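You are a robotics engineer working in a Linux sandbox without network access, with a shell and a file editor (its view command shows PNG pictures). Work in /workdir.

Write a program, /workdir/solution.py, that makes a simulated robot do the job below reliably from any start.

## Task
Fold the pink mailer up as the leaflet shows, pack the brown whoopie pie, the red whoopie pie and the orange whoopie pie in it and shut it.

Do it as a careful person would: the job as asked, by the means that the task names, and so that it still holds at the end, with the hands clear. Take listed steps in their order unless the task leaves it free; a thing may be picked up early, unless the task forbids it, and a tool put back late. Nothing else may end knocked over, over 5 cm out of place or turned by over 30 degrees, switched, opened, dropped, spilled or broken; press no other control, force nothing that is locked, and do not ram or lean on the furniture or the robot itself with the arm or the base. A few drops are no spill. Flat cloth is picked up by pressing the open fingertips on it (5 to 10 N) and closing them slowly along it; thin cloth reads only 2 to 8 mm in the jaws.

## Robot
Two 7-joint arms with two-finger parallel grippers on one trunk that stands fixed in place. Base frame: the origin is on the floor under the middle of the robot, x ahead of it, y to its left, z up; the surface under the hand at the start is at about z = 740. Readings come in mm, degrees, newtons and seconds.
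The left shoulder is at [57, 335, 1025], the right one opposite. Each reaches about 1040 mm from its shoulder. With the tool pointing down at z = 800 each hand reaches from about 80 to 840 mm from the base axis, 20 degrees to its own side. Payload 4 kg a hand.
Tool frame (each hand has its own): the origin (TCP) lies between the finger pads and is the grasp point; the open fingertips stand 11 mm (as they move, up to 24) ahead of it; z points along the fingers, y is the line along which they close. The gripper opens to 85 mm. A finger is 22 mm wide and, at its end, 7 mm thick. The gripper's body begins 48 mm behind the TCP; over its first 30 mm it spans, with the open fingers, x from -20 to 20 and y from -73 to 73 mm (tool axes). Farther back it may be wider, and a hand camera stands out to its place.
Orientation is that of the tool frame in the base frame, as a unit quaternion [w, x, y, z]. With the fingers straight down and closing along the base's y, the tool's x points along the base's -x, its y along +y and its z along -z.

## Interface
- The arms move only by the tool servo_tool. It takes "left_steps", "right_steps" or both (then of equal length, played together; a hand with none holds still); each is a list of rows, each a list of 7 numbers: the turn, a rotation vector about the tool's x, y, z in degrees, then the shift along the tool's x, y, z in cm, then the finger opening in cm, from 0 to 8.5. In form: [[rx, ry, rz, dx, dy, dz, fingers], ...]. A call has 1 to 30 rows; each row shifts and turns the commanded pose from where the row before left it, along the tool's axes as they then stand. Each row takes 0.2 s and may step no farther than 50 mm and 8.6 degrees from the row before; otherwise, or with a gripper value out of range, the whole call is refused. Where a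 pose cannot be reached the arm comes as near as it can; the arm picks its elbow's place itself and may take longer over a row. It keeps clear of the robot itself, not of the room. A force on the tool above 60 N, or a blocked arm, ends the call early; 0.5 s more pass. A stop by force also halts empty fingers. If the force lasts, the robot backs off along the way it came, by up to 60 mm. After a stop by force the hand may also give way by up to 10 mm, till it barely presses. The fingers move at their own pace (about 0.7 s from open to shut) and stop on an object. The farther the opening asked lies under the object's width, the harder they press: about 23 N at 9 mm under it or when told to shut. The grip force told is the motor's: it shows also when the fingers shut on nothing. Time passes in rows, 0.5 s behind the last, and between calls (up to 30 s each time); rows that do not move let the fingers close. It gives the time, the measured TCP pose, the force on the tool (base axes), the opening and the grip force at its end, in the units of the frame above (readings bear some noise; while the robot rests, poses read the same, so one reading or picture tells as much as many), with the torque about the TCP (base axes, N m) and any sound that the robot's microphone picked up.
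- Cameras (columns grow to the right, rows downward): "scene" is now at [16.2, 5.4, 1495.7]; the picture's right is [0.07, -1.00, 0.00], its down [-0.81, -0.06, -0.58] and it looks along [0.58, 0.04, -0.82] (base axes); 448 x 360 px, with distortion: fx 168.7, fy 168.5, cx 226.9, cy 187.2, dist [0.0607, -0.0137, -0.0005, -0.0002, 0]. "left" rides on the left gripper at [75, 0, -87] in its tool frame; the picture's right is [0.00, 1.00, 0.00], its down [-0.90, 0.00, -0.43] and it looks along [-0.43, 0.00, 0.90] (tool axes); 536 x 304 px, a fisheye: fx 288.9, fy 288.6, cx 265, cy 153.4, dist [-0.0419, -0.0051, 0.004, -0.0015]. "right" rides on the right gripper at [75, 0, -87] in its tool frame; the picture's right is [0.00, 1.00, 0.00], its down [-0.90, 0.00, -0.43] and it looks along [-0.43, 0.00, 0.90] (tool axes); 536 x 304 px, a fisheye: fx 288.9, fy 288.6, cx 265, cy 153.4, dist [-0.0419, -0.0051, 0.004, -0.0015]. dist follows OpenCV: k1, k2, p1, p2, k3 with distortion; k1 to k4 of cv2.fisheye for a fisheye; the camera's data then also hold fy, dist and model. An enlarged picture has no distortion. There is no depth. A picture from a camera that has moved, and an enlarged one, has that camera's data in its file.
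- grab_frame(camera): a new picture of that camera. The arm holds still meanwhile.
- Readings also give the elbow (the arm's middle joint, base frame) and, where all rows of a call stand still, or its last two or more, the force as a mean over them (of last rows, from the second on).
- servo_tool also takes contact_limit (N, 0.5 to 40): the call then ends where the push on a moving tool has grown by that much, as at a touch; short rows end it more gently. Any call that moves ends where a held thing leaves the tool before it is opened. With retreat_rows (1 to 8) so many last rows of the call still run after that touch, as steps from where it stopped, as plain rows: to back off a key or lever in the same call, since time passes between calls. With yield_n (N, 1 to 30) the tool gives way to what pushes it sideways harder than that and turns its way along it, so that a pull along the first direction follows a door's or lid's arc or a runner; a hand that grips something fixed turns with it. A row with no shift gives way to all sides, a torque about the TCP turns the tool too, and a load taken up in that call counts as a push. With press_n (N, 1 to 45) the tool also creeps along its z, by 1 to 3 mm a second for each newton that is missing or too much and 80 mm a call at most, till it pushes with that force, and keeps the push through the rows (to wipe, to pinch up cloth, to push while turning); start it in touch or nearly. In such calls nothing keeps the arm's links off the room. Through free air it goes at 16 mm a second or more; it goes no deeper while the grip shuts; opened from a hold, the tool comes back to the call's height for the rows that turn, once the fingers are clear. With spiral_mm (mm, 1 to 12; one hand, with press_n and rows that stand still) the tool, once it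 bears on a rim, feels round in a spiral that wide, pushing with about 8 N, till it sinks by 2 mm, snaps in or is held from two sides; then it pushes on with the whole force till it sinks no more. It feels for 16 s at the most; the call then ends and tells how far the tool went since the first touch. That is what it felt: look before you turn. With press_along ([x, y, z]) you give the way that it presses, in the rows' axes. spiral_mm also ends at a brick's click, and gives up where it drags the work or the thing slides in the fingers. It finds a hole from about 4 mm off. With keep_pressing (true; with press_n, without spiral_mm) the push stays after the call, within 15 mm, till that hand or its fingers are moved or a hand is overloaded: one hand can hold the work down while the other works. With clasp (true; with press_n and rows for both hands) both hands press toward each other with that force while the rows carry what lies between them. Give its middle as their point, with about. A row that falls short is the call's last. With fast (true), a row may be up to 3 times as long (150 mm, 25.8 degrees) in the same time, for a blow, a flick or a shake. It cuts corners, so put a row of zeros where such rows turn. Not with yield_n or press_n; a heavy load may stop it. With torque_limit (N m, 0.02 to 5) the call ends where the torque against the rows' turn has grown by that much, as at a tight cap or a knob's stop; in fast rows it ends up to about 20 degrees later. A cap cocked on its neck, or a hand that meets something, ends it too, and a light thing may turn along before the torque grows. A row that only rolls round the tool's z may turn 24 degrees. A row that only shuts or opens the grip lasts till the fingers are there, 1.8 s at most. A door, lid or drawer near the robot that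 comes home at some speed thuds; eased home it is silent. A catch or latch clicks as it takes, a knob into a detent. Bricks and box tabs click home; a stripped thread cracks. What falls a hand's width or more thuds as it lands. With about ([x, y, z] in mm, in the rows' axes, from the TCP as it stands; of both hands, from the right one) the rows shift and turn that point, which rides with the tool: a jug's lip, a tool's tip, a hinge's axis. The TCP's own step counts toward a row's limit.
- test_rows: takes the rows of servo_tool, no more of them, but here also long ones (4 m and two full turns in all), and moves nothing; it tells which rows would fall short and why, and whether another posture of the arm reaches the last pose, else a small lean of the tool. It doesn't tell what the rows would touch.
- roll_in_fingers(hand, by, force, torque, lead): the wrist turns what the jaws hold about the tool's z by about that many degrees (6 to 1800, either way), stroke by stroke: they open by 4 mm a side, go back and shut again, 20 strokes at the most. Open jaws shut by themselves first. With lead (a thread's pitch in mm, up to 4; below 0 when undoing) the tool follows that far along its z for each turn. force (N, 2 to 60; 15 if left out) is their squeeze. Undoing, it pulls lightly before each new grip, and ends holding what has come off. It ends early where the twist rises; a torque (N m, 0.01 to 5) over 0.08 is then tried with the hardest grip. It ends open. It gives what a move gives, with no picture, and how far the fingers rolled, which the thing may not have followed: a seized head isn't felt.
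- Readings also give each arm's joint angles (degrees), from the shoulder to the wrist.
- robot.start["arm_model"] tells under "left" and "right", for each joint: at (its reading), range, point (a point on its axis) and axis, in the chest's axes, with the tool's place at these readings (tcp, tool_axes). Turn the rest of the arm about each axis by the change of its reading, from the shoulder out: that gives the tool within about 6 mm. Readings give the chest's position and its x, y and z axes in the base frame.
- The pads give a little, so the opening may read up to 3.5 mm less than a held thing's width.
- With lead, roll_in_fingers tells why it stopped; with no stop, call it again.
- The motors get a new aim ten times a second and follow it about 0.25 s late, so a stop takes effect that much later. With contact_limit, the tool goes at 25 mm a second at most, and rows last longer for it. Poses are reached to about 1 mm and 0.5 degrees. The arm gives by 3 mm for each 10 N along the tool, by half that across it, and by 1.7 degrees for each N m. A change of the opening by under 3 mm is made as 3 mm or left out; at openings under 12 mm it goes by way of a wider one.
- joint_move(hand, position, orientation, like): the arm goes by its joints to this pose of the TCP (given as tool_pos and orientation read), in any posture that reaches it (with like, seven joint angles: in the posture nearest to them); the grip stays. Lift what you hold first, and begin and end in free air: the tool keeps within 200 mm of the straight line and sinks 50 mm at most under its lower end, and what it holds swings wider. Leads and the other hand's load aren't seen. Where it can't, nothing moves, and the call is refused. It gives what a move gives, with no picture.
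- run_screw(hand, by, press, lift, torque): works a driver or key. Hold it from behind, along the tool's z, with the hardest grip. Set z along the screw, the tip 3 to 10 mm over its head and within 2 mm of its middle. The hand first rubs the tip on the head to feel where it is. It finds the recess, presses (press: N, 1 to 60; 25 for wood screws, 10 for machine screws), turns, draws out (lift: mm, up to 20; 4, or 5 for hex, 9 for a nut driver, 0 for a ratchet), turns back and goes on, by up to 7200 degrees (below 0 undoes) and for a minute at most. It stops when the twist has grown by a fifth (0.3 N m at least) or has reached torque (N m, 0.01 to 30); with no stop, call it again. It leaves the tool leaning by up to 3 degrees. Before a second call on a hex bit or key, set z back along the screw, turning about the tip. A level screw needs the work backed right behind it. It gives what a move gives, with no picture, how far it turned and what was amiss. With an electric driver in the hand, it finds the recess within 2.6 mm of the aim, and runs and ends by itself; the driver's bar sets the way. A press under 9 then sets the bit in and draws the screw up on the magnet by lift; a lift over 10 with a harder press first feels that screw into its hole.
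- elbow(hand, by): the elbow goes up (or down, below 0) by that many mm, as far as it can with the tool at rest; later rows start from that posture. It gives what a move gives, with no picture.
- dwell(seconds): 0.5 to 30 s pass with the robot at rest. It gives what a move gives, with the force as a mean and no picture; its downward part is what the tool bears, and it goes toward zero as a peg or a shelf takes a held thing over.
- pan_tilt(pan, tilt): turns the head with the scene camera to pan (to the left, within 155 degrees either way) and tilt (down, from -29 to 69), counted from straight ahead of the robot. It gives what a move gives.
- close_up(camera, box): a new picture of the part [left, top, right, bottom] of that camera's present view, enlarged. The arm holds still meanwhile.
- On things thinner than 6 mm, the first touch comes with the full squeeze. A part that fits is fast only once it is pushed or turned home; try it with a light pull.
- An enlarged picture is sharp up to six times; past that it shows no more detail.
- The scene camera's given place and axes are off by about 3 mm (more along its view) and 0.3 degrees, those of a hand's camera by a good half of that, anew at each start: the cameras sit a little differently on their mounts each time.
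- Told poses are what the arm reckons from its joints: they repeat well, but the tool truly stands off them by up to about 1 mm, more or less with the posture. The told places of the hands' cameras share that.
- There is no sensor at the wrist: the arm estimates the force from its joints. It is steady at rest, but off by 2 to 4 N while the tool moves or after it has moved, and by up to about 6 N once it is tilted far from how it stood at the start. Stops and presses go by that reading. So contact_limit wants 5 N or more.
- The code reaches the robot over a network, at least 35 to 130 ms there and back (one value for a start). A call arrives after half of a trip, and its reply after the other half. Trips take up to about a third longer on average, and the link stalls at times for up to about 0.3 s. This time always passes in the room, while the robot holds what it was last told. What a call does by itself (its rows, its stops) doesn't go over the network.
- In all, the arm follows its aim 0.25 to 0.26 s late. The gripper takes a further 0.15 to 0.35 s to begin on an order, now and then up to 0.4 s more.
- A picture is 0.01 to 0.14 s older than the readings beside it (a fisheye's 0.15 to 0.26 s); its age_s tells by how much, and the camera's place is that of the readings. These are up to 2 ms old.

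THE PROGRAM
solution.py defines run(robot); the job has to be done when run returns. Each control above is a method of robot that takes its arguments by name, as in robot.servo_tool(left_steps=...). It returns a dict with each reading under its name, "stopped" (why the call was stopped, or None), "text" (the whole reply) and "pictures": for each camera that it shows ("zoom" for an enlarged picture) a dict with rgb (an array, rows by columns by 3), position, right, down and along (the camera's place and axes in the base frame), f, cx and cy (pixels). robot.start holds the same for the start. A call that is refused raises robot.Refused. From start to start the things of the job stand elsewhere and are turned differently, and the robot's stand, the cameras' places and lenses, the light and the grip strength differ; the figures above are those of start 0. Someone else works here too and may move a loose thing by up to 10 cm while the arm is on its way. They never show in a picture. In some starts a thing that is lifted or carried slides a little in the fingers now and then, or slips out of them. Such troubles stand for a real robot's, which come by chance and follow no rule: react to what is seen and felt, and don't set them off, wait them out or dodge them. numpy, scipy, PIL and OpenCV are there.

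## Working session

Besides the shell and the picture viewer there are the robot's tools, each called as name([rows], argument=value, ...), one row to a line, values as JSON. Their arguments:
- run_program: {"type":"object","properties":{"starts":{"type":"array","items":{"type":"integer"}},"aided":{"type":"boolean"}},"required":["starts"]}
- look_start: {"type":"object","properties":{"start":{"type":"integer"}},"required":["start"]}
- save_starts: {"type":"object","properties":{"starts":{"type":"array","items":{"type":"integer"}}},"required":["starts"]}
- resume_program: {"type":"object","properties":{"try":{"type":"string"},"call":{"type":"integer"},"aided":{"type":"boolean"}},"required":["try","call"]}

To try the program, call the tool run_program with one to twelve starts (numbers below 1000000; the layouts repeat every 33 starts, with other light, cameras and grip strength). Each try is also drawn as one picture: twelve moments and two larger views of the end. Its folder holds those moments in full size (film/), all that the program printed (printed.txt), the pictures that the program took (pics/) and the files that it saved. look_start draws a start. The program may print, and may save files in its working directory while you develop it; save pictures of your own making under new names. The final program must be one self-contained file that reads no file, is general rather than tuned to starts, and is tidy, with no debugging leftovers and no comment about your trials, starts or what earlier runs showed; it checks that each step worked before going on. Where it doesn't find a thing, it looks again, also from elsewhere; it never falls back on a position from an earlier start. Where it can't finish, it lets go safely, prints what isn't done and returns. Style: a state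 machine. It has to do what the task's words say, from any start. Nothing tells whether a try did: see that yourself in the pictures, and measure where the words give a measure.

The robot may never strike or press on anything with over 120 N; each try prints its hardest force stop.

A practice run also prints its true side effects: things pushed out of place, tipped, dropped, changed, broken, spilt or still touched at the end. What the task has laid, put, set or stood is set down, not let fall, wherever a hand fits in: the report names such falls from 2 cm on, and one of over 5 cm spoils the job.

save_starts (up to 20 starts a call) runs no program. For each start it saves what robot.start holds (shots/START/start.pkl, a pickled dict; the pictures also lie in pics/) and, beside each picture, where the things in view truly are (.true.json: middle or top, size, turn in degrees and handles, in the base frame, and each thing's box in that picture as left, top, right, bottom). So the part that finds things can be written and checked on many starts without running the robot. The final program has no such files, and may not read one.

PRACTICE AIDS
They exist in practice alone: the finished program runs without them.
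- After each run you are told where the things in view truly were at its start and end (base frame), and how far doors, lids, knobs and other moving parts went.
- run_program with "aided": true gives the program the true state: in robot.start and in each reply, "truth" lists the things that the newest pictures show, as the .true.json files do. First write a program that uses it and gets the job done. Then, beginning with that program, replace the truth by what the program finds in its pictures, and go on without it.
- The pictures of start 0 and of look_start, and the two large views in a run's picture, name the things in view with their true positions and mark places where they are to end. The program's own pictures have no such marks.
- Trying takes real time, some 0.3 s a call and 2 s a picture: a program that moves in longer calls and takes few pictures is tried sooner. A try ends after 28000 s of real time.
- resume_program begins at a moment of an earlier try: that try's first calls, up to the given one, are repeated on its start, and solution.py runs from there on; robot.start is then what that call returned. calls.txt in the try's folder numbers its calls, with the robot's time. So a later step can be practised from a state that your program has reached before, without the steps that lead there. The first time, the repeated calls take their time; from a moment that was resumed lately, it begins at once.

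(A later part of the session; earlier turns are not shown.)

```bash
cd /workdir; ls; ls dev | head -80; wc -l src/*.py; cat dev/build.sh; cat dev/x14.py
```

```text
__pycache__
dev
pics
runs
shots
solution.py
src
start0
view
build.sh
calls.py
clear.py
e1.py
e10.py
e11.py
e2.py
e3.py
e4.py
e5.py
e6.py
e7.py
e8.py
e9.py
ed.py
fake.py
fitik.py
fitik2.py
gap.py
geo.py
handview.py
harness.py
ik.py
kin.py
last.py
lg.sh
lib0.py
lib1.py
log.sh
m.py
mk.sh
mont.py
none.py
reach.py
real.py
rect.py
resume.py
s1.py
sim.py
solution_095.py
t_grip.py
t_joint.py
t_look.py
t_pies.py
t_pinch.py
t_relook.py
t_scan.py
t_share.py
t_slip.py
t_table.py
t_tint.py
t_way.py
t_z.py
tables.py
vis.py
x1.py
x10.py
x11.py
x12.py
x13.py
x14.py
x2.py
x3.py
x4.py
x5.py
x6.py
x7.py
x8.py
x9.py
   61 src/a_head.py
  165 src/b_model.py
  223 src/c_vision.py
  120 src/d_table.py
  120 src/d_z_pies.py
  202 src/e_arms.py
   28 src/f_eyes.py
  625 src/g_work.py
  369 src/h_job.py
   77 src/i_states.py
 1990 total
#!/bin/bash
# build.sh        -> final solution.py ; build.sh exp.py -> final code + harness + experiment
cd /workdir
if [ -z "$1" ]; then cat src/[a-z]_*.py > solution.py; else cat src/[a-z]_*.py dev/harness.py "$@" > solution.py; fi
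python3 -m py_compile solution.py && wc -l solution.py
def overturn_test(self):
    a=self.arms; rng=np.random.default_rng(int(self.mailer.x*7)); r=a.robot
    self.mailer=Mailer(max(510,self.table.front[1]+85),-260,-90,740)
    sv=self.look_down_on
    def ld(place,colours):
        v0=self.eyes.from_hand
        def keep(h):
            v=v0(h); pickle.dump((v.picture,v.camera.grey,v.camera.error,place,colours,r.T.get(colours[0]+' whoopie pie',{}).get('centre')),open('down_%03d.pkl'%r.n,'wb')); return v
        self.eyes.from_hand=keep
        try: o=sv(place,colours)
        finally: self.eyes.from_hand=v0
        t=r.T.get(colours[0]+' whoopie pie',{}).get('centre')
        log('   down',place[:2],'->',o if o is None else o[:2],list(self.stickers),'truth',t); return o
    self.look_down_on=ld
    k0=rng.integers(3)
    for k,c in enumerate(PIES):
      try:
        s=self.home_in_on_pie(c); others=list(self.stickers.values()); corners=self.low_way(s,others); mode=(k+k0)%3; p=s.copy()
        if mode:
            s=self.pick_up_pie(c,s); d=unit((corners[0]-s)*(1,1,0))
            p=s+d*(84 if mode==1 else 120); p[2]=775.5
            a.move({LEFT:[self.at_pie(p,24,47.5)]},step=25); self.picked_at=self.at_pie(p,8,47.5); self.set_pie_down()
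        a.travel({LEFT:[self.at_pie(p,150,70)]})
        log(c,'mode',mode,p); self.turn_pie_over(p,self.free_side(p,others))
        self.stickers.clear(); self.lost_at=p+(*rng.uniform(-40,40,2),0)
        s=self.home_in_on_pie(c); corners=self.low_way(s,self.stickers.values())
        self.carry_pie(self.pick_up_pie(c,s),corners,(-60,60,0)[k],(19,19,-7)[k]); self.release_pie(); log(c,'OK'); builtins.print(c,'ok',end='; ')
      except Exception as e:
        log(c,'FAIL',e,traceback.format_exc()[-300:] if not isinstance(e,Trouble) else ''); builtins.print(c,'FAIL',e,end='; '); self.withdraw()
    raise Finished()
STATES={"find the mailer":STATES["find the mailer"],"test":State(overturn_test)}
```

```bash
cd /workdir; cat src/g_work.py
```

```text
# ---------------------------------------------------------------------------------------------------
# The motions on the mailer
#
# A crease springs back by about two fifths, so each one is folded well past its angle and held there.
# ---------------------------------------------------------------------------------------------------

WALL_Y = 51.5
RIM = 59.5
LID_LENGTH = 99.3
LID_HINGE = vec(0, 51, 59.7)
NOTCH = vec(147.5, 53, 0)  # the corner between an ear and a side wall
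CAGES = [{LEFT: vec(x, y, 0), RIGHT: vec(-x, -y, 0)} for x in (-1, 1) for y in (-1, 1)]
REAR_NOTCHES = {LEFT: vec(-1, 1, 0), RIGHT: vec(1, 1, 0)}


def parking_pose(hand):
    return vec(350, -SIDE[hand] * 420, TABLE_HEIGHT + 260, 0, 0, SIDE[hand] * 90, 0)


def slope(elevation):
    """Along a panel that points to the front and up by this angle, and its normal into the box."""
    return vec(0, -cos(elevation), sin(elevation)), vec(0, -sin(elevation), -cos(elevation))


class Work:
    """The hands' ways in the mailer's frame. A spin of 0 has the hand's camera toward the mailer's
    front, 90 toward the other hand and 180 toward the lid."""

    def __init__(self, robot):
        self.arms = Arms(robot)
        self.mailer = None
        self.table = None
        self.picked_at = None
        self.lost_at = None

    def pose(self, hand, point, lean=(0, 0), spin=0, opening=0):
        heading = usable_heading(hand, self.mailer.yaw - 90 - SIDE[hand] * spin)
        return vec(*self.mailer.world(point), *self.mailer.axes[:2, :2] @ lean, heading, opening)

    def aimed(self, hand, point, back, camera_side, opening=0):
        axes = self.mailer.axes
        return pose_of(hand, self.mailer.world(point), axes @ back, axes @ camera_side, opening)

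    def finger_depth(self, hand, normal, lean, spin):
        """How far the shut fingers stand out from the middle of their tips along a direction."""
        axes = tool_frame(self.pose(hand, (0, 0, 0), lean, spin))[1]
        x, y, z = axes.T @ self.mailer.axes @ normal
        return max(11 * abs(x) + 6.5 * abs(y), 7.5 * abs(x) + 13 * abs(y) - 5 * z)

    def pushing(self, hand, point, normal, lean, spin):
        """The pose in which the shut fingers push along normal on the card whose middle plane holds point."""
        depth = HALF_CARD + self.finger_depth(hand, normal, lean, spin)
        return self.pose(hand, point - depth * normal, lean, spin)

    def tip(self, hand):
        return self.mailer.local(self.arms.tip(hand))

    def lifted(self, hand, height, opening=None):
        return raised(self.arms.aim[hand], height, opening)

    def at_least(self, hand, height):
        """The hand's pose, lifted to this height above the table if it is lower."""
        return self.lifted(hand, max(0, TABLE_HEIGHT + height - self.arms.aim[hand][2]))

    def hold(self, hand, point, lean, spin, force, hover):
        """Hold the mailer on the table by pressing on a point of it."""
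        def above(height):
            return self.pose(hand, vec(*point) + height * EZ, lean, spin)

        self.arms.travel({hand: [above(hover)]})
        self.arms.move({hand: [above(13)]})
        if self.arms.touch(hand, above(-8)) is None:
            raise Trouble("the mailer is not under the holding hand")
        self.arms.press_down(hand, force)

    def is_at(self, hand, point):
        return np.linalg.norm(self.tip(hand) - point) < 15

    def park(self, *hands):
        """Take hands up and out of the head camera's sight."""
        self.rise(*hands)
        self.arms.travel({hand: [parking_pose(hand)] for hand in hands})

    def square_up(self, *hands):
        """Park hands and bring their arms into the posture that keeps them off the trunk and each other."""
        self.park(*hands)
        for hand in hands:
            self.arms.change_posture(hand, parking_pose(hand))

    def back_off(self, hand):
        """Let go, and draw the hand back along its fingers."""
        self.arms.adopt(hand)
        loose = opened(self.arms.aim[hand], min(85, self.arms.opening(hand) + 10))
        drawn = loose - vec(*70 * self.arms.axes(hand)[:, 2], 0, 0, 0, 0)
        self.arms.travel({hand: [loose] * 4 + [drawn]}, step=12)

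    def rise(self, *hands, height=150):
        self.arms.travel({hand: [self.at_least(hand, height)] for hand in hands})

    def hover_over(self, hand, point, sense):
        """Hold the hand's camera over a point of the base frame, from the one side or the other."""
        away = point - self.arms.shoulder[hand]
        heading = np.degrees(np.arctan2(away[1], away[0])) + 90 * sense
        self.arms.travel({hand: [vec(*point + (60 * cos(heading), 60 * sin(heading), 170), 0, 0, heading, 0)]})

    # Sliding the flat blank. A grip tells in which notch each hand's finger stands: opposite notches cage
    # the blank, and the two rear ones draw it squarely toward the robot.

    def cage(self, places, grip, gap, height=None):
        """The fingers' ways for the blank's places; without a height they feel along the table."""
        middle, ways = places[len(places) // 2], {}
        for hand, signs in grip.items():
            away = middle.world(signs * NOTCH) - self.arms.shoulder[hand]
            bearing = np.degrees(np.arctan2(away[1], away[0]))
            quarters = round(wrap(bearing - middle.yaw) / 90)
            heading = bearing + wrap(middle.yaw + 90 * quarters - bearing)
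            point = signs * (NOTCH + ((6.5, 11, 0) if quarters % 2 else (11, 6.5, 0)) + gap)
            tips = np.array([place.world(point) for place in places])
            margin = self.table.margin(tips)
            level = np.where(np.diff(margin, append=margin[-1]) > 0.2, np.interp(margin, (-4, 4), (0.8, -1)), -1)
            level -= np.interp(margin, (-38, -22), (12, 0))  # card droops beyond the table's edge
            tips[:, 2] += level if height is None else height
            poses = [self.arms.within_reach(hand, vec(*tip, 0, 0, heading + place.yaw - middle.yaw, 0))
                     for tip, place in zip(tips, places)]
            ways[hand] = [raised(pose, np.abs(tool_frame(pose)[1][2, :2]) @ (11, 6.5)) for pose in poses]
        return ways

    def choose_grip(self, route):
        """The cage that serves best, and the part of the route for which it serves."""
        def part(grip):
            crossed = [unit(place.axes @ (grip[LEFT] * NOTCH))[1] < cos(75) for place in route] + [True]
            return route[:crossed.index(True)]

        def worth(grip):
            places = part(grip)
            if len(places) < 2:
                return -np.inf
            poses = np.array(list(self.cage(places, grip, 0, 0).values()))
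            room = self.table.room(route[0].world([1.15 * signs * NOTCH for signs in grip.values()])).min()
            overhang = (self.table.margin(poses[..., :3]) < 0).sum()
            return len(places) - 0.3 * overhang - 0.4 * np.abs(poses[..., 3:5]).max() - 4 * max(0, 22 - room)

        best = max(CAGES, key=worth)
        return best, part(best)

    def over_notches(self, places, grip):
        self.rise(*HANDS, height=110)
        self.arms.travel({hand: way[:1] for hand, way in self.cage(places, grip, 12, 110).items()})

    def slide_blank(self, places, grip, quick=False):
        def at(index, gap, height=None):
            return {hand: [way[index]] for hand, way in self.cage(places, grip, gap, height).items()}

        self.arms.move(at(0, 12, 22))
        if self.arms.move(at(0, 12, 5), step=4, contact_limit=7):
            raise Trouble("something lies in a notch of the blank")
        self.arms.move(at(0, 12, 1), step=4)
        self.arms.move(at(0, 5), step=3)
        pace = {"step": 2 * SNATCH, "turn": 20, "fast": True} if quick else {"step": 10, "turn": 4}
        self.arms.move(self.cage(places, grip, 0.7), **pace)
        self.arms.move(at(-1, 7, 2), step=4)
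        self.arms.travel(at(-1, 12, 110))

    # Front and back wall; sense is -1 for the front and 1 for the back.

    def on_wall(self, hand, sense, x, angle, lean, spin):
        normal = vec(0, -sense * sin(angle), cos(angle))
        point = vec(x, sense * (WALL_Y + 47 * cos(angle)), HALF_CARD + 47 * sin(angle))
        return self.pushing(hand, point, normal, lean, spin)

    def crease_wall(self, hand, sense, x, lean, spin, last_lean, goal):
        """Push the upright wall over to the goal, making up for the arm's give, and let it come back."""
        self.arms.move({hand: [self.on_wall(hand, sense, x, a, lean, spin) for a in np.linspace(100, goal, 6)]},
                       step=10)
        depth = HALF_CARD + self.finger_depth(hand, vec(0, -sense * sin(goal), cos(goal)), lean, spin)
        asked = goal
        for _ in range(6):
            _, y, z = self.tip(hand) * (1, sense, 1) - (0, WALL_Y, HALF_CARD)
            reached = np.degrees(np.arctan2(z, y) + np.arcsin(depth / np.hypot(y, z)))
            if reached > goal - 1 or np.linalg.norm(self.arms.force(hand)) > 36:
                break
            asked += min(6, 1.4 * (goal - reached))
            self.arms.move({hand: [self.on_wall(hand, sense, x, asked, lean, spin)]}, step=3)
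        self.arms.wait(8)
        way = zip(np.linspace(goal, 65, 6), np.linspace(lean, last_lean, 6))
        self.arms.move({hand: [self.on_wall(hand, sense, x, a, leaning, spin) for a, leaning in way]}, step=15)

    FRONT_LEAN = (-20, -52)
    SIDEWAYS = (78, 0)

    def get_under_lid(self, rock):
        """Rock the blank over the table's edge, so that the right fingers can slip under its far end."""
        def left(height):
            return self.pose(LEFT, (-30, -95, height), self.FRONT_LEAN, 90)

        def right(*point):
            return self.pose(RIGHT, point, self.SIDEWAYS, 180)

        self.arms.travel({LEFT: [left(70)], RIGHT: [right(120, 226, 100)]})
        self.arms.move({LEFT: [left(14)], RIGHT: [right(115, 222, 48)]})
        if rock:
            self.arms.move({LEFT: [left(-12)]}, step=3)
        self.arms.move({RIGHT: [right(64, 222, 48)]}, step=15)
        self.arms.move({LEFT: [left(15)]}, step=4)
        self.hold(LEFT, (0, -18, 3), self.FRONT_LEAN, 90, force=30, hover=37)

    def fold_back_wall(self, goal):
        def behind(angle, radius, x, lean):
            point = (x, WALL_Y + radius * cos(angle) + 12 * sin(angle), 1.5 + radius * sin(angle) - 12 * cos(angle))
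            return self.pose(RIGHT, point, lean, 180)

        way = ((25, 177, 64, self.SIDEWAYS), (40, 177, 64, self.SIDEWAYS), (55, 177, 64, (70, 5)),
               (70, 170, 60, (60, 10)), (85, 165, 55, (50, 20)), (92, 120, 35, (30, 25)))
        self.arms.move({RIGHT: [behind(*at) for at in way] + [self.on_wall(RIGHT, 1, 0, 90, (0, 28), 180)]}, step=15)
        self.crease_wall(RIGHT, 1, 0, (0, 20), 180, (15, 35), goal)
        self.arms.travel({LEFT: [self.lifted(LEFT, 40)], RIGHT: [self.pose(RIGHT, (0, 105, 45), (15, 35), 180)]})
        self.arms.travel({LEFT: [self.pose(LEFT, (-60, -130, 90), (-18, -34))],
                          RIGHT: [self.pose(RIGHT, (200, 110, 120), (30, 10), 180)]})

    def hold_floor_from_right(self, x):
        self.arms.travel({RIGHT: [self.pose(RIGHT, (200, 15, 120), (45, -5))]})
        self.hold(RIGHT, (x, 22, 3), (45, -5), 0, force=30, hover=67)

    def fold_front_wall(self, x, goal):
        """Lift the wall from below, where it overhangs the table."""
        low, high = vec(-18, -34), vec(-18, -18)
        self.arms.travel({LEFT: [self.pose(LEFT, (-60, -130, 90), low)]})
        self.arms.move({LEFT: [self.pose(LEFT, (x, y, z), low) for y, z in ((-140, 30), (-122, -20), (-109, -20))]})
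        way = [self.on_wall(LEFT, -1, x, a, low + (high - low) * max(0, a / 45 - 1), 0) for a in range(0, 91, 10)]
        self.arms.move({LEFT: way}, step=6)
        self.crease_wall(LEFT, -1, x, high, 0, high, goal)
        self.arms.travel({LEFT: [self.pose(LEFT, (x, -110, 45), high)], RIGHT: [self.lifted(RIGHT, 90)]})
        self.arms.travel({LEFT: [self.pose(LEFT, (-60, -130, 100), high)],
                          RIGHT: [self.pose(RIGHT, (220, 0, 130), (30, 0))]})

    def push_back(self, distance):
        """Push the mailer away from the robot with open fingers on its front wall."""
        def at(y, z):
            return self.pose(LEFT, (0, y, z), (0, 0), 0, 85)

        self.arms.travel({LEFT: [at(-95, 80)]})
        self.arms.move({LEFT: [at(-82, 17)]})
        self.arms.move({LEFT: [at(distance - 66, 17)]}, step=8)
        away = self.pose(LEFT, (-130, distance - 100, 130))
        self.arms.travel({LEFT: [at(distance - 92, 17), at(distance - 100, 80), away]})

    def push_left(self, distance):
        """Push the box to the left with open fingers on its right wall."""
        def at(x, z):
            return self.pose(RIGHT, (x, 2, z), (12, -16), 90, 56)

        self.arms.travel({RIGHT: [at(140, 90)]})
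        self.arms.move({RIGHT: [at(130, 22)]})
        self.arms.move({RIGHT: [at(116 - distance, 22)]}, step=8)
        self.arms.travel({RIGHT: [at(140 - distance, 22), self.pose(RIGHT, (220 - distance, 0, 130), (30, 0), 90)]})

    # Ears and side walls: the hand of that side works while the other one holds the floor down.

    def beside(self, hand):
        return self.pose(hand, (SIDE[hand] * 210, 0, 125), (SIDE[hand] * 45, 0), 90)

    def stand_by(self):
        """Both hands to the sides of the box."""
        self.rise(*HANDS, height=115)
        self.arms.travel({hand: [self.beside(hand)] for hand in HANDS})

    def brace(self, hand):
        side = SIDE[hand]
        point = (side * 28, 7, 3)
        if not self.is_at(hand, point):
            self.stand_by()
            self.hold(hand, point, (side * 11, -11), -40, force=25, hover=110)

    def fold_ear(self, hand, sense, goal):
        side = SIDE[hand]
        lean = (side * 50, -8 if sense > 0 else 0)

        def free(x, y, z):
            return self.pose(hand, (side * x, sense * y, z), lean, 90)

        def on_ear(angle):
            radius = np.interp(angle, (100, 140), (32, 39))
            point = vec(side * (100 + radius * cos(angle)), sense * (WALL_Y - radius * sin(angle)), 17)
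            return self.pushing(hand, point, vec(-side * sin(angle), -sense * cos(angle), 0), lean, 90)

        self.arms.travel({hand: [free(205, 100, 70), free(180, 125, 35), free(135, 122, 17)]})
        angles = (*range(-15, 121, 15), goal - 20, goal - 10, goal)
        self.arms.move({hand: [free(128, 95, 17)] + [on_ear(a) for a in angles]}, step=8)
        self.arms.wait(6)
        self.arms.move({hand: [on_ear(a) for a in (120, 95, 70)] + [free(150, 20, 25), free(190, 20, 70)]}, step=15)

    SIDE_LENGTH = 121.4  # from the floor's crease to the free edge of the inner wall

    def on_side(self, hand, angle, radius, lean=0, lower=0.0):
        side = SIDE[hand]
        point = (side * (103.3 + radius * cos(angle) + 1.5 * sin(angle) + 11 * cos(lean)),
                 np.interp(angle, (20, 50), (28, 0)), radius * sin(angle) - 11 * sin(lean) - lower)
        return self.pose(hand, point, (side * lean, 0), 90)
< truncated lines 301-360 >
...stand astride the double wall, till the inner wall is upright. Its tab drags
        on the floor, so they take it low down, and lower still if it sticks."""
        def narrowing(height, *openings):
            return [self.jaws_on_side(hand, 104.8, height, 0, opening) for opening in openings]

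        for height in (13, 10):
            self.arms.move({hand: narrowing(height, 29, 29, 29, 25, 21, 17, 17)})
            self.arms.move({hand: narrowing(height, 13, 13, 10, 10) + [self.over_side(hand, 100, height, 0)] * 4})
            self.arms.wait(2)
            if self.arms.opening(hand) < 13:
                break
        self.arms.move({hand: [self.lifted(hand, 0, 22)] * 2})
        self.arms.travel({hand: [self.over_side(hand, 100, 85, 22)]})

    def press_side(self, hand, height):
        """Press on the top of the double wall, so that its tab goes into the slot."""
        self.arms.travel({hand: [self.over_side(hand, 98, 85, 0)] * 2})
        self.arms.move({hand: [self.over_side(hand, 98, 70, 0)]})
        self.arms.move({hand: [self.over_side(hand, 98, height, 0)]}, step=3)
        self.arms.travel({hand: [self.over_side(hand, 98, 100, 0)]})

    # The pies are soft, so the left hand holds them lightly. It carries them low, in case they slip.

    PIE_LEAN = (0, -12)
    PIE_GRIP = 47.5
    GRIP_HEIGHT = 6  # of the fingertips above the pie's foot
    FIRST_LIFT = 12
    CARRY_HEIGHT = 18  # of the pie's foot

    def at_pie(self, sticker, height, opening):
        """The pose with the fingertips this high above a pie's foot, but above the board's edge in any case.
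        Beside the box, the fingers close along its wall."""
        level = TABLE_HEIGHT + max(foot_of(sticker) + height, BOARD_HEIGHT + 3)
        x, y, _ = self.mailer.local(sticker)
        if x > -178 and abs(y) < 75:
            return self.pose(LEFT, (x, y, level - self.mailer.z), (12, 0), 90, opening)
        pose = vec(*sticker[:2], level, -12, 0, -180, opening)
        while self.arms.stretch(LEFT, pose) > LONGEST_ARM and pose[3] > -32:
            pose[3] -= 1
        return pose

    def in_box(self, x, y, z, opening):
        return self.pose(LEFT, (x, y, z), self.PIE_LEAN, 0, opening)

    def round_lid(self, start, end):
        """Corners of a way between the pies' side of the table and the box that keeps off the open lid."""
        def corner(pose):
            x, y, z = self.mailer.local(pose[:3])
            return vec(*self.mailer.world((min(x, -245) if y > 0 else -190, y, z)), *pose[3:])

        return [corner(start), corner(end)]

    def hindrance(self, points, pies):
        """How much a low hand is hemmed in at points: above all by the box, its lid and the other pies."""
        x, y, _ = np.moveaxis(self.mailer.local(points), -1, 0)
        gaps = [np.maximum(abs(x) - 160, abs(y) - 108), np.maximum(abs(x) - 220, abs(y - 75) - 60)]
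        gaps += [np.linalg.norm((points - pie)[..., :2], axis=-1) - 78 for pie in pies]
        return np.maximum(0, 55 - self.table.room(points)) + 20 * np.maximum(0, -np.min(gaps, 0))

    def low_way(self, sticker, pies):
        """The corners of a way over the table from a pie's place to the box's left side."""
        def cost(starts, ends):
            points = np.linspace(starts, ends, 16)
            risk = self.hindrance(points, pies) + 20 * np.maximum(0, 50 - self.table.margin(points))
            return (25 + risk).mean(0) * np.linalg.norm(ends - starts, axis=-1)

        ends = np.array([(*sticker[:2], self.mailer.z), self.mailer.world((-180, -20, 0))])
        xs, ys, _ = np.linspace(ends.min(0) - 100, ends.max(0) + 100, 17).T
        spots = np.stack(np.meshgrid(xs, ys, self.mailer.z), -1).reshape(-1, 3)
        costs = cost(ends[0], spots)[:, None] + cost(spots[:, None], spots) + cost(spots, ends[1])
        return [*spots[list(np.unravel_index(costs.argmin(), costs.shape))], ends[1]]

    def holds_pie(self):
        return self.arms.grips(LEFT) and abs(self.arms.opening(LEFT) - self.PIE_GRIP) < 3

    def surround_pie(self, sticker):
        """Bring the open fingers to where the hand can stand still while they close on the pie."""
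        self.picked_at = self.at_pie(sticker, self.GRIP_HEIGHT, self.PIE_GRIP)
        self.arms.move({LEFT: [opened(self.picked_at, 70)]}, step=12)

    def lift_pie(self, sticker):
        self.surround_pie(sticker)
        self.arms.move({LEFT: [self.picked_at] * 2})
        self.arms.move({LEFT: [raised(self.picked_at, self.FIRST_LIFT)]}, step=6)

    def set_pie_down(self):
        """Stand the pie where it was picked, and open the fingers round it."""
        self.arms.move({LEFT: [self.picked_at] + [opened(self.picked_at, 70)] * 4}, step=7)

    def carry_pie(self, sticker, corners, x, y):
        """Take the pie along the corners and over the wall, and stand it on the box's floor."""
        held_at = self.picked_at[2] - TABLE_HEIGHT - foot_of(sticker)

        def foot_at(x, y, z):
            return self.in_box(x, y, z + held_at, self.PIE_GRIP)

        way = [foot_at(*self.mailer.local(corner)[:2], self.CARRY_HEIGHT) for corner in corners]
        legs = ((way + [foot_at(-145, -20, 76), foot_at(-28, min(y - 15, 0), 76), foot_at(x, y, 46)], 25),
                ([foot_at(x, y, 2 * HALF_CARD + 2)], 7))
        for way, step in legs:
            if not self.holds_pie() or self.arms.move({LEFT: way}, step=step, carrying=True):
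                self.lost_at = self.arms.tip(LEFT)
                raise Trouble("the pie is not in the fingers")

    def put_pie_back(self):
        start, end = self.at_least(LEFT, 82), raised(self.picked_at, 60)
        self.arms.move({LEFT: [start, *self.round_lid(start, end), end]}, step=25)
        self.set_pie_down()

    def release_pie(self):
        self.arms.move({LEFT: [self.lifted(LEFT, 0, 56)] * 4})
        x, y, _ = self.tip(LEFT)
        self.arms.move({LEFT: [self.in_box(x, y - 6, 50, 56)]}, step=12)
        self.arms.travel({LEFT: [self.in_box(x, y - 18, 95, 56), self.in_box(0, -5, 95, 0)]})

    def shove_pie(self, place, goal):
        """Push a pie on the box's floor from its place to the goal with the shut fingers."""
        way = unit(vec(*goal, 0) - vec(*place, 0))
        reach = PIE_RADIUS + self.finger_depth(LEFT, way, self.PIE_LEAN, 0)

        def behind(point, gap, z):
            return self.in_box(*(point - (reach + gap) * way[:2]), z, 0)

        self.arms.move({LEFT: [behind(place, 5, 95), behind(place, 5, 45)]}, step=25)
        self.arms.move({LEFT: [behind(place, 5, 14), behind(goal, 0, 14), behind(goal, 5, 14)]}, step=7)
        self.arms.travel({LEFT: [behind(goal, 5, 60), self.in_box(0, -5, 95, 0)]})

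    def free_side(self, sticker, pies):
        """The bearing from a pie in which the left hand has room to lie low, and the arm can hold it so."""
        def cost(bearing):
            lanes = [(along, across, 0) for along in range(0, 300, 30) for across in (-35, 35)] @ turn_z(-bearing)
            stretch = self.arms.stretch(LEFT, vec(*sticker, 66 * cos(bearing), 66 * sin(bearing), 0, 0))
            return self.hindrance(sticker + lanes, pies).mean() + 10 * max(0, abs(stretch - 490) - 190)

        return min(range(90, 251, 10), key=lambda bearing: cost(bearing) + 0.1 * abs(bearing - 190))

    def turn_pie_over(self, sticker, bearing):
        """Take the pie at a slant, roll it half round and let it go on its rim, from where it tips onto its foot."""
        def at(lean, roll, height, opening=self.PIE_GRIP, back=0):
            leaning = lean * vec(cos(bearing), sin(bearing))
            tip = vec(*sticker[:2], TABLE_HEIGHT + height) + (back - 9) * swing(leaning) @ EZ
            return opened(vec(*tip, *leaning, usable_heading(LEFT, bearing + roll), self.PIE_GRIP), opening)

        self.lost_at = sticker
        self.arms.travel({LEFT: [at(12, 0, 220, 70), at(45, 0, 70, 70, 30)]})
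        self.arms.move({LEFT: [at(45, 0, 32, 70)]}, step=12)
        touched = self.arms.touch(LEFT, at(45, 0, 6, 70))
        foot = 0 if touched is None else np.clip(touched[2] - TABLE_HEIGHT - 11 * sin(45), 0, BOARD_HEIGHT)
        self.arms.move({LEFT: [at(45, 0, foot + 17.5, 70)]}, step=4)
        self.arms.move({LEFT: [at(45, 0, foot + 17.5)] * 2})
        self.arms.move({LEFT: [at(45, 0, foot + 45)]}, step=8)
        self.arms.move({LEFT: [at(66, 180, foot + 45)]})
        self.arms.move({LEFT: [at(66, 180, foot + 29)] + [at(66, 180, foot + 29, 62)] * 5}, step=6)
        self.arms.travel({LEFT: [at(66, 180, 120, 62), at(12, 180, 220, 62)]}, step=20)

    # The lid; its elevation is 0 when it is shut.

    def hold_rim(self, hand):
        side = SIDE[hand]
        point = (side * 56, -WALL_Y, RIM + 4)
        if not self.is_at(hand, point):
            self.stand_by()
            self.hold(hand, point, (side * 52, -3), 90, force=20, hover=40)

    def fold_wing(self, hand, elevation, pinch):
        """Sweep the wing round with one finger, then pinch it toward the lid. The finger works low and near
        the wing's rim, or it would push the lid over."""
        side = SIDE[hand]
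        along, inward = slope(elevation)
        back, camera_side = side * EX * sin(60) + along * cos(60), along * sin(60) - side * EX * cos(60)

        def at(x, depth, opening, height=50):
            point = LID_HINGE + side * x * EX + height * along + (depth - 0.5 - opening / 2) * inward
            return self.aimed(hand, point - 11 * camera_side, back, camera_side, opening)

        def on_wing(angle):
            radius = np.interp(angle, (0, 30, 60), (44, 41, 42))
            return at(92 + radius * cos(angle) + 1.5 * sin(angle), radius * sin(angle) - 1.5 * cos(angle) - 6.5,
                      np.interp(angle, (50, 90), (0, 44)), np.interp(angle, (60, 90), (47, 50)))

        self.arms.travel({hand: [raised(at(168, -35, 0), 30)]})
        self.arms.move({hand: [at(136, -34, 0, 47)]}, step=20)
        self.arms.move({hand: [on_wing(a) for a in (0, 15, 30, 45)]}, step=6)
        self.arms.move({hand: [on_wing(a) for a in range(55, 91, 7)] + [at(76, 35, 40), at(56, 28, 32)]}, step=4)
        self.arms.move({hand: [at(56, w - 1.5, w) for w in (27, 22, pinch, pinch, pinch, pinch)]})
        self.arms.wait(7)
        self.arms.move({hand: [at(56, 30, 36), at(80, 35, 44), at(135, 35, 44)]}, step=8)
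        self.arms.travel({hand: [raised(at(168, 20, 0), 30)]})

    def bend_flap(self, elevation, fold, goal):
        """Pinch the tuck flap and turn it about its crease."""
        def at(lid, flap, opening, reach=12):
            along = slope(lid - flap)[0]
            point = LID_HINGE + 30 * EX + LID_LENGTH * slope(lid)[0] + reach * along
            return self.aimed(RIGHT, point, along, -EX, opening)

        start = max(fold, 23)
        self.arms.travel({RIGHT: [self.pose(RIGHT, (190, 50, 220), (30, 10), 90), at(elevation, start, 70, 80)]})
        self.arms.move({RIGHT: [at(elevation, start, 70)]}, step=15)
        self.arms.move({RIGHT: [at(elevation, start, 0)] * 5})
        if self.arms.opening(RIGHT) < 1.2:
            raise Trouble("the flap is not in the fingers")
        self.arms.move({RIGHT: [at(*state, 0) for state in np.linspace((elevation, start), (143, goal), 9)]}, turn=5)
        self.arms.wait(7)
        self.arms.move({RIGHT: [at(*state, 0) for state in np.linspace((143, goal), (111, 70), 5)]}, turn=5)
        self.arms.move({RIGHT: [at(111, 70, 40)] * 3})
        self.arms.travel({RIGHT: [at(111, 70, 40, 80)]}, step=15)

    def flank_lid(self):
        """The left hand before the box and the right one behind its lid."""
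        self.arms.travel({LEFT: [self.pose(LEFT, (-150, -130, 130))],
                          RIGHT: [self.pose(RIGHT, (40, 130, 245), (0, 0), 180)]})

    def lower_lid(self, elevation):
        """Crease the lid's hinge by pushing the lid nearly shut, with the left fingers as a stop in front."""
        def on_lid(angle, gap=0):
            along, inward = slope(angle)
            point = LID_HINGE + np.interp(angle, (9, 45, 110), (64, 72, 84)) * along - gap * inward
            return self.pushing(RIGHT, point, inward, (0, 0), 180)

        def stop(y, z):
            return self.pose(LEFT, (0, y, z), (-8, -42), 0, 85)

        self.arms.travel({RIGHT: [raised(on_lid(elevation, 25), 50)], LEFT: [stop(-115, 70)]})
        self.arms.move({RIGHT: [on_lid(elevation, 20)], LEFT: [stop(-78, 33)]})
        self.arms.move({LEFT: [stop(-61.5, 33)]}, step=4)
        self.arms.move({RIGHT: [on_lid(a) for a in np.linspace(elevation, 38, 6)]}, step=8)
        self.arms.travel({LEFT: [stop(-115, 35)]}, step=15)
        self.arms.move({RIGHT: [on_lid(a) for a in (22, 7)]}, step=6)
        self.arms.wait(7)
        self.arms.move({RIGHT: [on_lid(a) for a in (20, 35, 50, 58)]}, step=10)
        self.arms.travel({RIGHT: [self.lifted(RIGHT, 30), self.pose(RIGHT, (0, 110, 160), (0, 12), 180)],
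                          LEFT: [self.pose(LEFT, (0, -130, 90), (0, -10)), self.pose(LEFT, (-150, -130, 130))]})

    def tuck_flap(self, elevation, fold, extra):
        """Draw the flap back and down behind the front wall, with the right fingers as a stop behind."""
        def on_flap(lid, flap, gap=0):
            along, inward = slope(lid - flap)
            lean = np.interp(lid - flap, (-80, 0), (35, 12))
            point = LID_HINGE + LID_LENGTH * slope(lid)[0] + 22 * along - (HALF_CARD + gap) * inward
            return self.pose(LEFT, point - 11 * vec(0, cos(lean), sin(lean)), (0, -lean))

        def stop(y, z):
            return self.pose(RIGHT, (0, y, z), (0, 12), 180, 85)

        self.arms.travel({LEFT: [self.pose(LEFT, (0, -130, 175), (0, -20)), on_flap(elevation + 16, fold)],
                          RIGHT: [stop(100, 150)]})
        self.arms.move({RIGHT: [stop(76, 50)]})
        self.arms.move({RIGHT: [stop(63.5, 50)]}, step=4)
        way = ((elevation + 5, fold), (39, fold), (38, 80), (37, 98), (36, 112 + extra), (34, 122 + extra),
               (26, 122 + extra), (18.5, 113 + extra))
        self.arms.move({LEFT: [on_flap(*state) for state in way]}, step=4)
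        self.arms.move({LEFT: [on_flap(18.5, 102, 3), on_flap(18.5, 102, 25)]}, step=4)
        self.arms.travel({LEFT: [self.pose(LEFT, (0, -120, 120), (0, -10)), self.pose(LEFT, (-150, -130, 130))],
                          RIGHT: [stop(85, 50), stop(100, 130)]})

    def press_lid(self, elevation):
        def on_lid(angle, gap=0):
            along, inward = slope(angle)
            return self.pushing(RIGHT, LID_HINGE + 80 * along - gap * inward, inward, (8, 0), 180)

        self.arms.travel({RIGHT: [self.lifted(RIGHT, 20, 0), on_lid(elevation + 8, 25)]})
        self.arms.move({RIGHT: [on_lid(a) for a in np.linspace(elevation + 5, -3.5, 4)]}, step=4)
        self.arms.wait(8)
        self.arms.travel({RIGHT: [self.lifted(RIGHT, 20)]}, step=4)
        self.arms.travel({RIGHT: [self.lifted(RIGHT, 60), self.pose(RIGHT, (220, 0, 150), (20, 0), 90)]})
```

```bash
cd /workdir; cat src/h_job.py
```

```text
# ---------------------------------------------------------------------------------------------------
# The job
# ---------------------------------------------------------------------------------------------------

WORK_AREA = [(x, y, TABLE_HEIGHT) for x in (270, 1000) for y in (-560, 420)]
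PLACE_DOUBTS = {"x": 8, "y": 8, "yaw": 3}
PIE_PLACES = {"brown": (-60, 19), "red": (60, 19), "orange": (0, -7)}
PIES = tuple(PIE_PLACES)


class Job(Work):
    """What is done in each state, guided by the cameras."""

    def __init__(self, robot):
        super().__init__(robot)
        self.eyes = Eyes(robot)
        self.board = None
        self.stickers = {}
        self.attempt = 0

    # Looking at the mailer

    @staticmethod
    def match(views, guess, doubts):
        """The fitted mailer, and the share of its edges that the views bear out."""
        mailer = fit(views, guess, doubts)
        found, shown = agreement(views, mailer)
        return mailer, found / max(shown, 40)

    def look(self, *creases):
        """Measure the mailer's place and folds anew, above all the named ones. Tells how far it has moved."""
        before = self.mailer
        doubts = {name: 10 if name in creases else 2 for name, angle in before.folds.items()
                  if name in creases or abs(angle) > 5} | PLACE_DOUBTS
        views = [self.eyes.on_mailer(before), *map(self.eyes.from_hand, HANDS)]
        mailer, share = self.match(views, before, doubts)
        if share < 0.4:
            views[0] = self.eyes.on_mailer(before, 150)
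            other = self.match(views, search(views[0], before, 144, 66), doubts)
            mailer, share = max((mailer, share), other, key=lambda found: found[1])
        for crease in PATTERN.lineage(creases[0]) if creases else ():
            if crease in creases and (other := likeliest_fold(views, mailer, crease)) is not mailer:
                mailer, share = self.match(views, other, doubts)
        if share < 0.25:
            raise Trouble("the mailer is not to be seen")
        self.mailer = mailer
        return float(np.linalg.norm(mailer.world([NOTCH, -NOTCH]) - before.world([NOTCH, -NOTCH]), axis=1).max())

    def look_under_hand(self, *creases):
        """Measure the mailer once a hand holds it."""
        if self.look(*creases) > 20:
            raise Trouble("the mailer is not where the holding hand went")

    def verify(self, folds, least):
        """Look whether the creases rest about as given, the first of them at the least angle or more."""
        self.mailer.folds.update(folds)
        self.look(*folds)
        crease = next(iter(folds))
        if self.mailer.folds[crease] < least:
            raise Trouble(f"the crease of the {crease} panel rests at {self.mailer.folds[crease]:.0f} degrees")

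    def calibrate(self, hands):
        """Learn how the cameras sit on their mounts from views of the flat blank from opposite sides."""
        views = [self.eyes.on_mailer(self.mailer)]
        for hand in hands:
            for sense in (SIDE[hand], -SIDE[hand]):
                self.hover_over(hand, self.mailer.world(BALANCE) - SIDE[hand] * 90 * EY, sense)
                views.append(self.eyes.from_hand(hand))
            self.park(hand)
        cameras = [self.eyes.cameras[name] for name in ("scene", *hands)]
        self.mailer = fit(views, self.mailer, PLACE_DOUBTS, (12, 8, 5, 3, 2, 2), cameras=cameras)

    def inset(self):
        """How far the middle of the floor lies from the table's front edge."""
        normal, offset = self.table.front
        return self.mailer.origin @ normal - offset

    def elevation(self):
        return 180 - self.mailer.folds["back"] - self.mailer.folds["lid"]

    # The flat blank

    def survey(self):
        for hand in HANDS:
            self.arms.change_posture(hand, parking_pose(hand))
        self.eyes.turn_head((-3, -22, 16, 5)[self.attempt], 54)
        view = self.eyes.from_head(WORK_AREA)
        rough = search(view, Mailer(560, -150, 0, TABLE_HEIGHT), 240, 180)
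        self.mailer, share = self.match([view], rough, PLACE_DOUBTS)
        if share < 0.25:
            raise Trouble("the mailer is not to be seen")
        self.calibrate([RIGHT])
        self.table = Table(self.eyes.from_head(WORK_AREA), self.mailer)

    def slide(self, places, grip, quick=False):
        """Slide the blank through the places, unless it has been moved meanwhile. Tells whether it did."""
        self.over_notches(places, grip)
        if self.look() > 5:
            return False
        self.slide_blank(places, grip, quick)
        self.mailer = places[-1]
        self.look()
        return True

    def pull_free(self):
        """The board may rest on the blank's rim. A slow pull would take it along, a quick one does not."""
        goal = self.table.escape(self.mailer)
        if goal:
            grip, places = self.choose_grip([self.mailer, goal])
            if not self.slide(places, grip, quick=True):
                raise Trouble("the blank has been moved")
            self.park(*HANDS)
            self.table = Table(self.eyes.from_head(WORK_AREA), self.mailer)

    def lay_at_edge(self):
        goal = self.table.folding_place(self.mailer)
        for _ in range(10):
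            x, y, _ = goal.local(self.mailer.origin)
            askew = abs(wrap(self.mailer.yaw - goal.yaw))
            if abs(x) < 12 and abs(y) < 5 and askew < 2.5:
                return
            if abs(x) < 12 + y and y > 3 * askew - 4 and askew < 10:
                steps = np.linspace(self.mailer.origin, goal.origin, int(np.hypot(x, y) / 6) + 2)
                turns = np.linspace(wrap(self.mailer.yaw - goal.yaw), 0, len(steps))
                grip, places = REAR_NOTCHES, [goal.moved(*at[:2], goal.yaw + t) for at, t in zip(steps, turns)]
            else:
                grip, places = self.choose_grip(self.table.route(self.mailer, goal.shifted(0, 35)))
            self.slide(places, grip)
        raise Trouble("the blank does not come to the table's edge")

    def measure_blank(self):
        self.square_up(*HANDS)
        self.look()
        self.calibrate(HANDS)

    # The walls

    def check_overhang(self):
        square = self.table.square_place(self.mailer, WALL_Y, self.mailer.y)
        if abs(self.inset() - WALL_Y) > 14 or abs(wrap(self.mailer.yaw - square.yaw)) > 6:
            raise Trouble("the front wall does not overhang the table's edge",
                          back_to="lay the blank at the table's edge" if self.mailer.folds["back"] < 30 else None)

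    def raise_back_wall(self):
        self.look()
        self.check_overhang()
        flat = self.mailer.folds["back"] < 10
        self.get_under_lid(rock=flat)
        if flat:
            self.verify({"back": 15, "lid": 10}, least=8)
        self.look_under_hand()
        self.fold_back_wall(156 + 2 * self.attempt)

    def raise_front_wall(self):
        self.check_overhang()
        x = 45 if self.mailer.y > -235 else -25  # far to the right, the left wrist would meet the right shoulder
        self.hold_floor_from_right(x + 35)
        self.look_under_hand()
        self.fold_front_wall(x, 156 + 2 * self.attempt)

    def move_to_bench(self):
        for _ in range(3):
            distance = self.table.bench_inset() - self.inset()
            if distance < 12:
                return
            self.push_back(distance)
            self.mailer = self.mailer.shifted(0, distance)
            self.look()
        raise Trouble("the mailer does not slide back from the table's edge")

    def turn_ear_in(self, hand, sense):
        self.brace(OTHER[hand])
        self.look_under_hand()
        self.fold_ear(hand, sense, 155 + 3 * self.attempt)

    def raise_side(self, hand):
        self.brace(OTHER[hand])
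        self.look_under_hand()
        self.pick_up_side(hand, 5 + self.attempt)
        self.verify(side_folds(hand, 16), least=8)
        self.stand_up_side(hand)

    def roll_side_in(self, hand):
        self.brace(OTHER[hand])
        self.look_under_hand()
        self.arms.heard = ""
        self.roll_side(hand)
        self.pinch_side(hand)

    def lock_side(self, hand):
        self.brace(OTHER[hand])
        if self.attempt and "click" not in self.arms.heard:
            self.look_under_hand()
            self.roll_side(hand)
            self.pinch_side(hand)
        self.press_side(hand, 55.5 - self.attempt)
        if "click" not in self.arms.heard:
            raise Trouble(f"the {hand} tab has not clicked into its slot")
        self.mailer.folds.update({hand + " front ear": 90, hand + " back ear": 90})

    def bring_near(self):
        """Push the box toward the left hand, which is to pack it, as far as there is room."""
        self.stand_by()
        self.square_up(LEFT)
        self.look()
        room = [distance for distance in range(20, int(BENCH_Y - self.mailer.y), 5)
                if not self.table.crowding(self.mailer, (-215 - distance, -100), (-70, 200))]
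        if room:
            self.push_left(max(room))
            self.mailer = self.mailer.shifted(-max(room), 0)
        self.square_up(RIGHT)
        self.look()

    # The pies

    def is_in_box(self, point):
        return (np.abs(self.mailer.local(point)[:2]) < (80, 36)).all()

    def loose_pies(self, view, finds, colours):
        """Name the finds that may be pies still to be packed: those on the board and on the free table."""
        def may_be(spot):
            return self.board is None or self.table.room(spot) > 0 or np.linalg.norm(spot - self.board) < 140

        return name_pies(view, [find for find in finds if may_be(find[0]) and not self.is_in_box(find[0])], colours)

    def pies_from_head(self, colours, centre, span):
        view = self.eyes.from_head([centre + (dx, dy, 0) for dx in (-span, span) for dy in (-span, span)])
        return self.loose_pies(view, find_stickers(view, centre, span, 1.5), colours)

    def find_board(self):
        for x, y, span in ((690, 160, 280), (640, -60, 400)):
            stickers = self.pies_from_head(PIES, vec(x, y, self.mailer.z + BOARD_HEIGHT + STICKER_HEIGHT), span)
            if len(stickers) > 1:
                return np.median(list(stickers.values()), 0)
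        raise Trouble("the pies are not to be seen")

    def look_down_on(self, place, colours):
        """Look for pies with the left hand's camera. Returns where the first colour's lies if it shows no sticker."""
        centre = vec(*place[:2], TABLE_HEIGHT + BOARD_HEIGHT / 2 + STICKER_HEIGHT)
        self.arms.travel({LEFT: [vec(*centre + (-25, 0, 185), -12, 0, -180, 70)]})
        view = self.eyes.from_hand(LEFT)
        self.stickers = self.loose_pies(view, find_stickers(view, centre, 200, 1.5), colours) | self.stickers
        bare = [find for find in find_outlines(view, centre, 170)
                if all(np.linalg.norm(find[0] - sticker) > 50 for sticker in self.stickers.values())]
        return None if colours[0] in self.stickers else self.loose_pies(view, bare, colours[:1]).get(colours[0])

    def search_round(self, place, colours):
        """Look for the first colour's pie round a place. If it lies on its head, turn it over."""
        for x in (0, -110, 110):
            pie = self.look_down_on(place + x * EX, colours)
            if pie is not None and (pie := self.look_down_on(pie, colours)) is not None:
                self.turn_pie_over(pie, self.free_side(pie, self.stickers.values()))
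                self.look_down_on(pie, colours)
            if colours[0] in self.stickers:
                return

    def spot_pie(self, colour):
        """Where a pie's sticker is. The head camera looks for it first, then the left hand's."""
        colours = PIES[PIES.index(colour):]
        if colour not in self.stickers:
            self.park(LEFT)
        if self.board is None:
            self.board = self.find_board()
        for span in (140, 220):
            if colour not in self.stickers:
                self.stickers = self.pies_from_head(colours, self.board, span)
        for place in (self.lost_at, self.board):
            if colour not in self.stickers and place is not None:
                self.search_round(place, colours)
        if colour not in self.stickers:
            raise Trouble(f"the {colour} pie is not to be seen")
        return self.stickers.pop(colour)

    def home_in_on_pie(self, colour):
        """Bring the open left fingers down round the pie. Returns the place of its sticker."""
        for _ in range(3):
            sticker = self.spot_pie(colour)
            above = self.at_pie(sticker, 120, 70)
            detour = self.round_lid(self.arms.aim[LEFT], above) if self.tip(LEFT)[0] > -150 else []
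            self.arms.travel({LEFT: detour + [above]})
            for sticker, _ in find_stickers(self.eyes.from_hand(LEFT), sticker, 25)[:1]:
                self.arms.travel({LEFT: [self.at_pie(sticker, 50, 70)]}, step=12)
                measured = measure_sticker(self.eyes.from_hand(LEFT), sticker, 10)
                if measured is not None:
                    self.surround_pie(measured)
                    closer = measure_sticker(self.eyes.from_hand(LEFT), measured, 4)
                    return measured if closer is None else closer
            self.stickers.clear()
        raise Trouble(f"the {colour} pie does not keep its place")

    def pick_up_pie(self, colour, sticker):
        """Lift the pie a little and see that it has come along. If it has slipped, set it down and grip it anew.
        Returns where its sticker was at the grip that held."""
        for _ in range(4):
            self.lift_pie(sticker)
            if self.holds_pie() and not is_left_behind(self.eyes.from_hand(LEFT), sticker, self.FIRST_LIFT):
                return sticker
            self.set_pie_down()
            sticker = measure_sticker(self.eyes.from_hand(LEFT), sticker, 10)
            if sticker is None:
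                break
        raise Trouble(f"the {colour} pie does not stay in the fingers")

    def packed_pies(self):
        """Where pies lie in the box, as the left hand sees them from above it."""
        view = self.eyes.from_hand(LEFT)
        stickers = find_stickers(view, self.mailer.world((0, 0, 2 * HALF_CARD + STICKER_HEIGHT)), 100)
        return [self.mailer.local(sticker)[:2] for sticker, _ in stickers if self.is_in_box(sticker)]

    def count_packed(self):
        self.arms.travel({LEFT: self.round_lid(self.arms.aim[LEFT], self.in_box(0, -5, 95, 0))
                          + [self.in_box(0, -5, 95, 0)]})
        return len(self.packed_pies())

    def pack_pie(self, colour):
        number = PIES.index(colour) + 1
        goal = vec(*PIE_PLACES[colour])
        place = np.clip(goal, -28, 28)  # the fingers have no room to open nearer to a side wall
        if not self.attempt or self.count_packed() < number:
            sticker = self.home_in_on_pie(colour)
            corners = self.low_way(sticker, self.stickers.values())
            self.carry_pie(self.pick_up_pie(colour, sticker), corners, *place)
            self.release_pie()
        pies = self.packed_pies()
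        if len(pies) < number:
            raise Trouble(f"the {colour} pie is not to be seen in the box")
        if goal[0]:
            self.shove_pie(min(pies, key=lambda pie: np.linalg.norm(pie - place)), goal)
        self.look()

    # The lid

    def turn_wing_in(self, hand):
        self.hold_rim(OTHER[hand])
        self.look_under_hand("lid")
        self.fold_wing(hand, self.elevation(), 18 - self.attempt)

    def crease_flap(self):
        self.hold_rim(LEFT)
        self.look_under_hand("lid")
        self.bend_flap(self.elevation(), self.mailer.folds["flap"], 118)

    def crease_lid(self):
        self.square_up(*HANDS)
        self.flank_lid()
        self.look("lid")
        self.lower_lid(self.elevation())

    def tuck_in(self):
        self.square_up(*HANDS)
        self.flank_lid()
        self.look("lid", "flap")
        self.tuck_flap(self.elevation(), self.mailer.folds["flap"], 3 * self.attempt)

    def press_shut(self):
        self.press_lid(self.elevation())

    def withdraw(self):
        """Let go of everything and take both hands out of the way, whatever they were doing."""
        self.stickers.clear()
        steps = [(self.put_pie_back,)] if self.holds_pie() else []
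        holder_last = sorted(HANDS, key=lambda hand: self.arms.force(hand)[2])
        steps += [(self.back_off, hand) for hand in holder_last] + [(self.park, hand) for hand in HANDS]
        steps += [(self.arms.change_posture, hand, parking_pose(hand)) for hand in HANDS]
        for action, *arguments in steps:
            with suppress(Trouble, self.arms.robot.Refused):
                action(*arguments)
```

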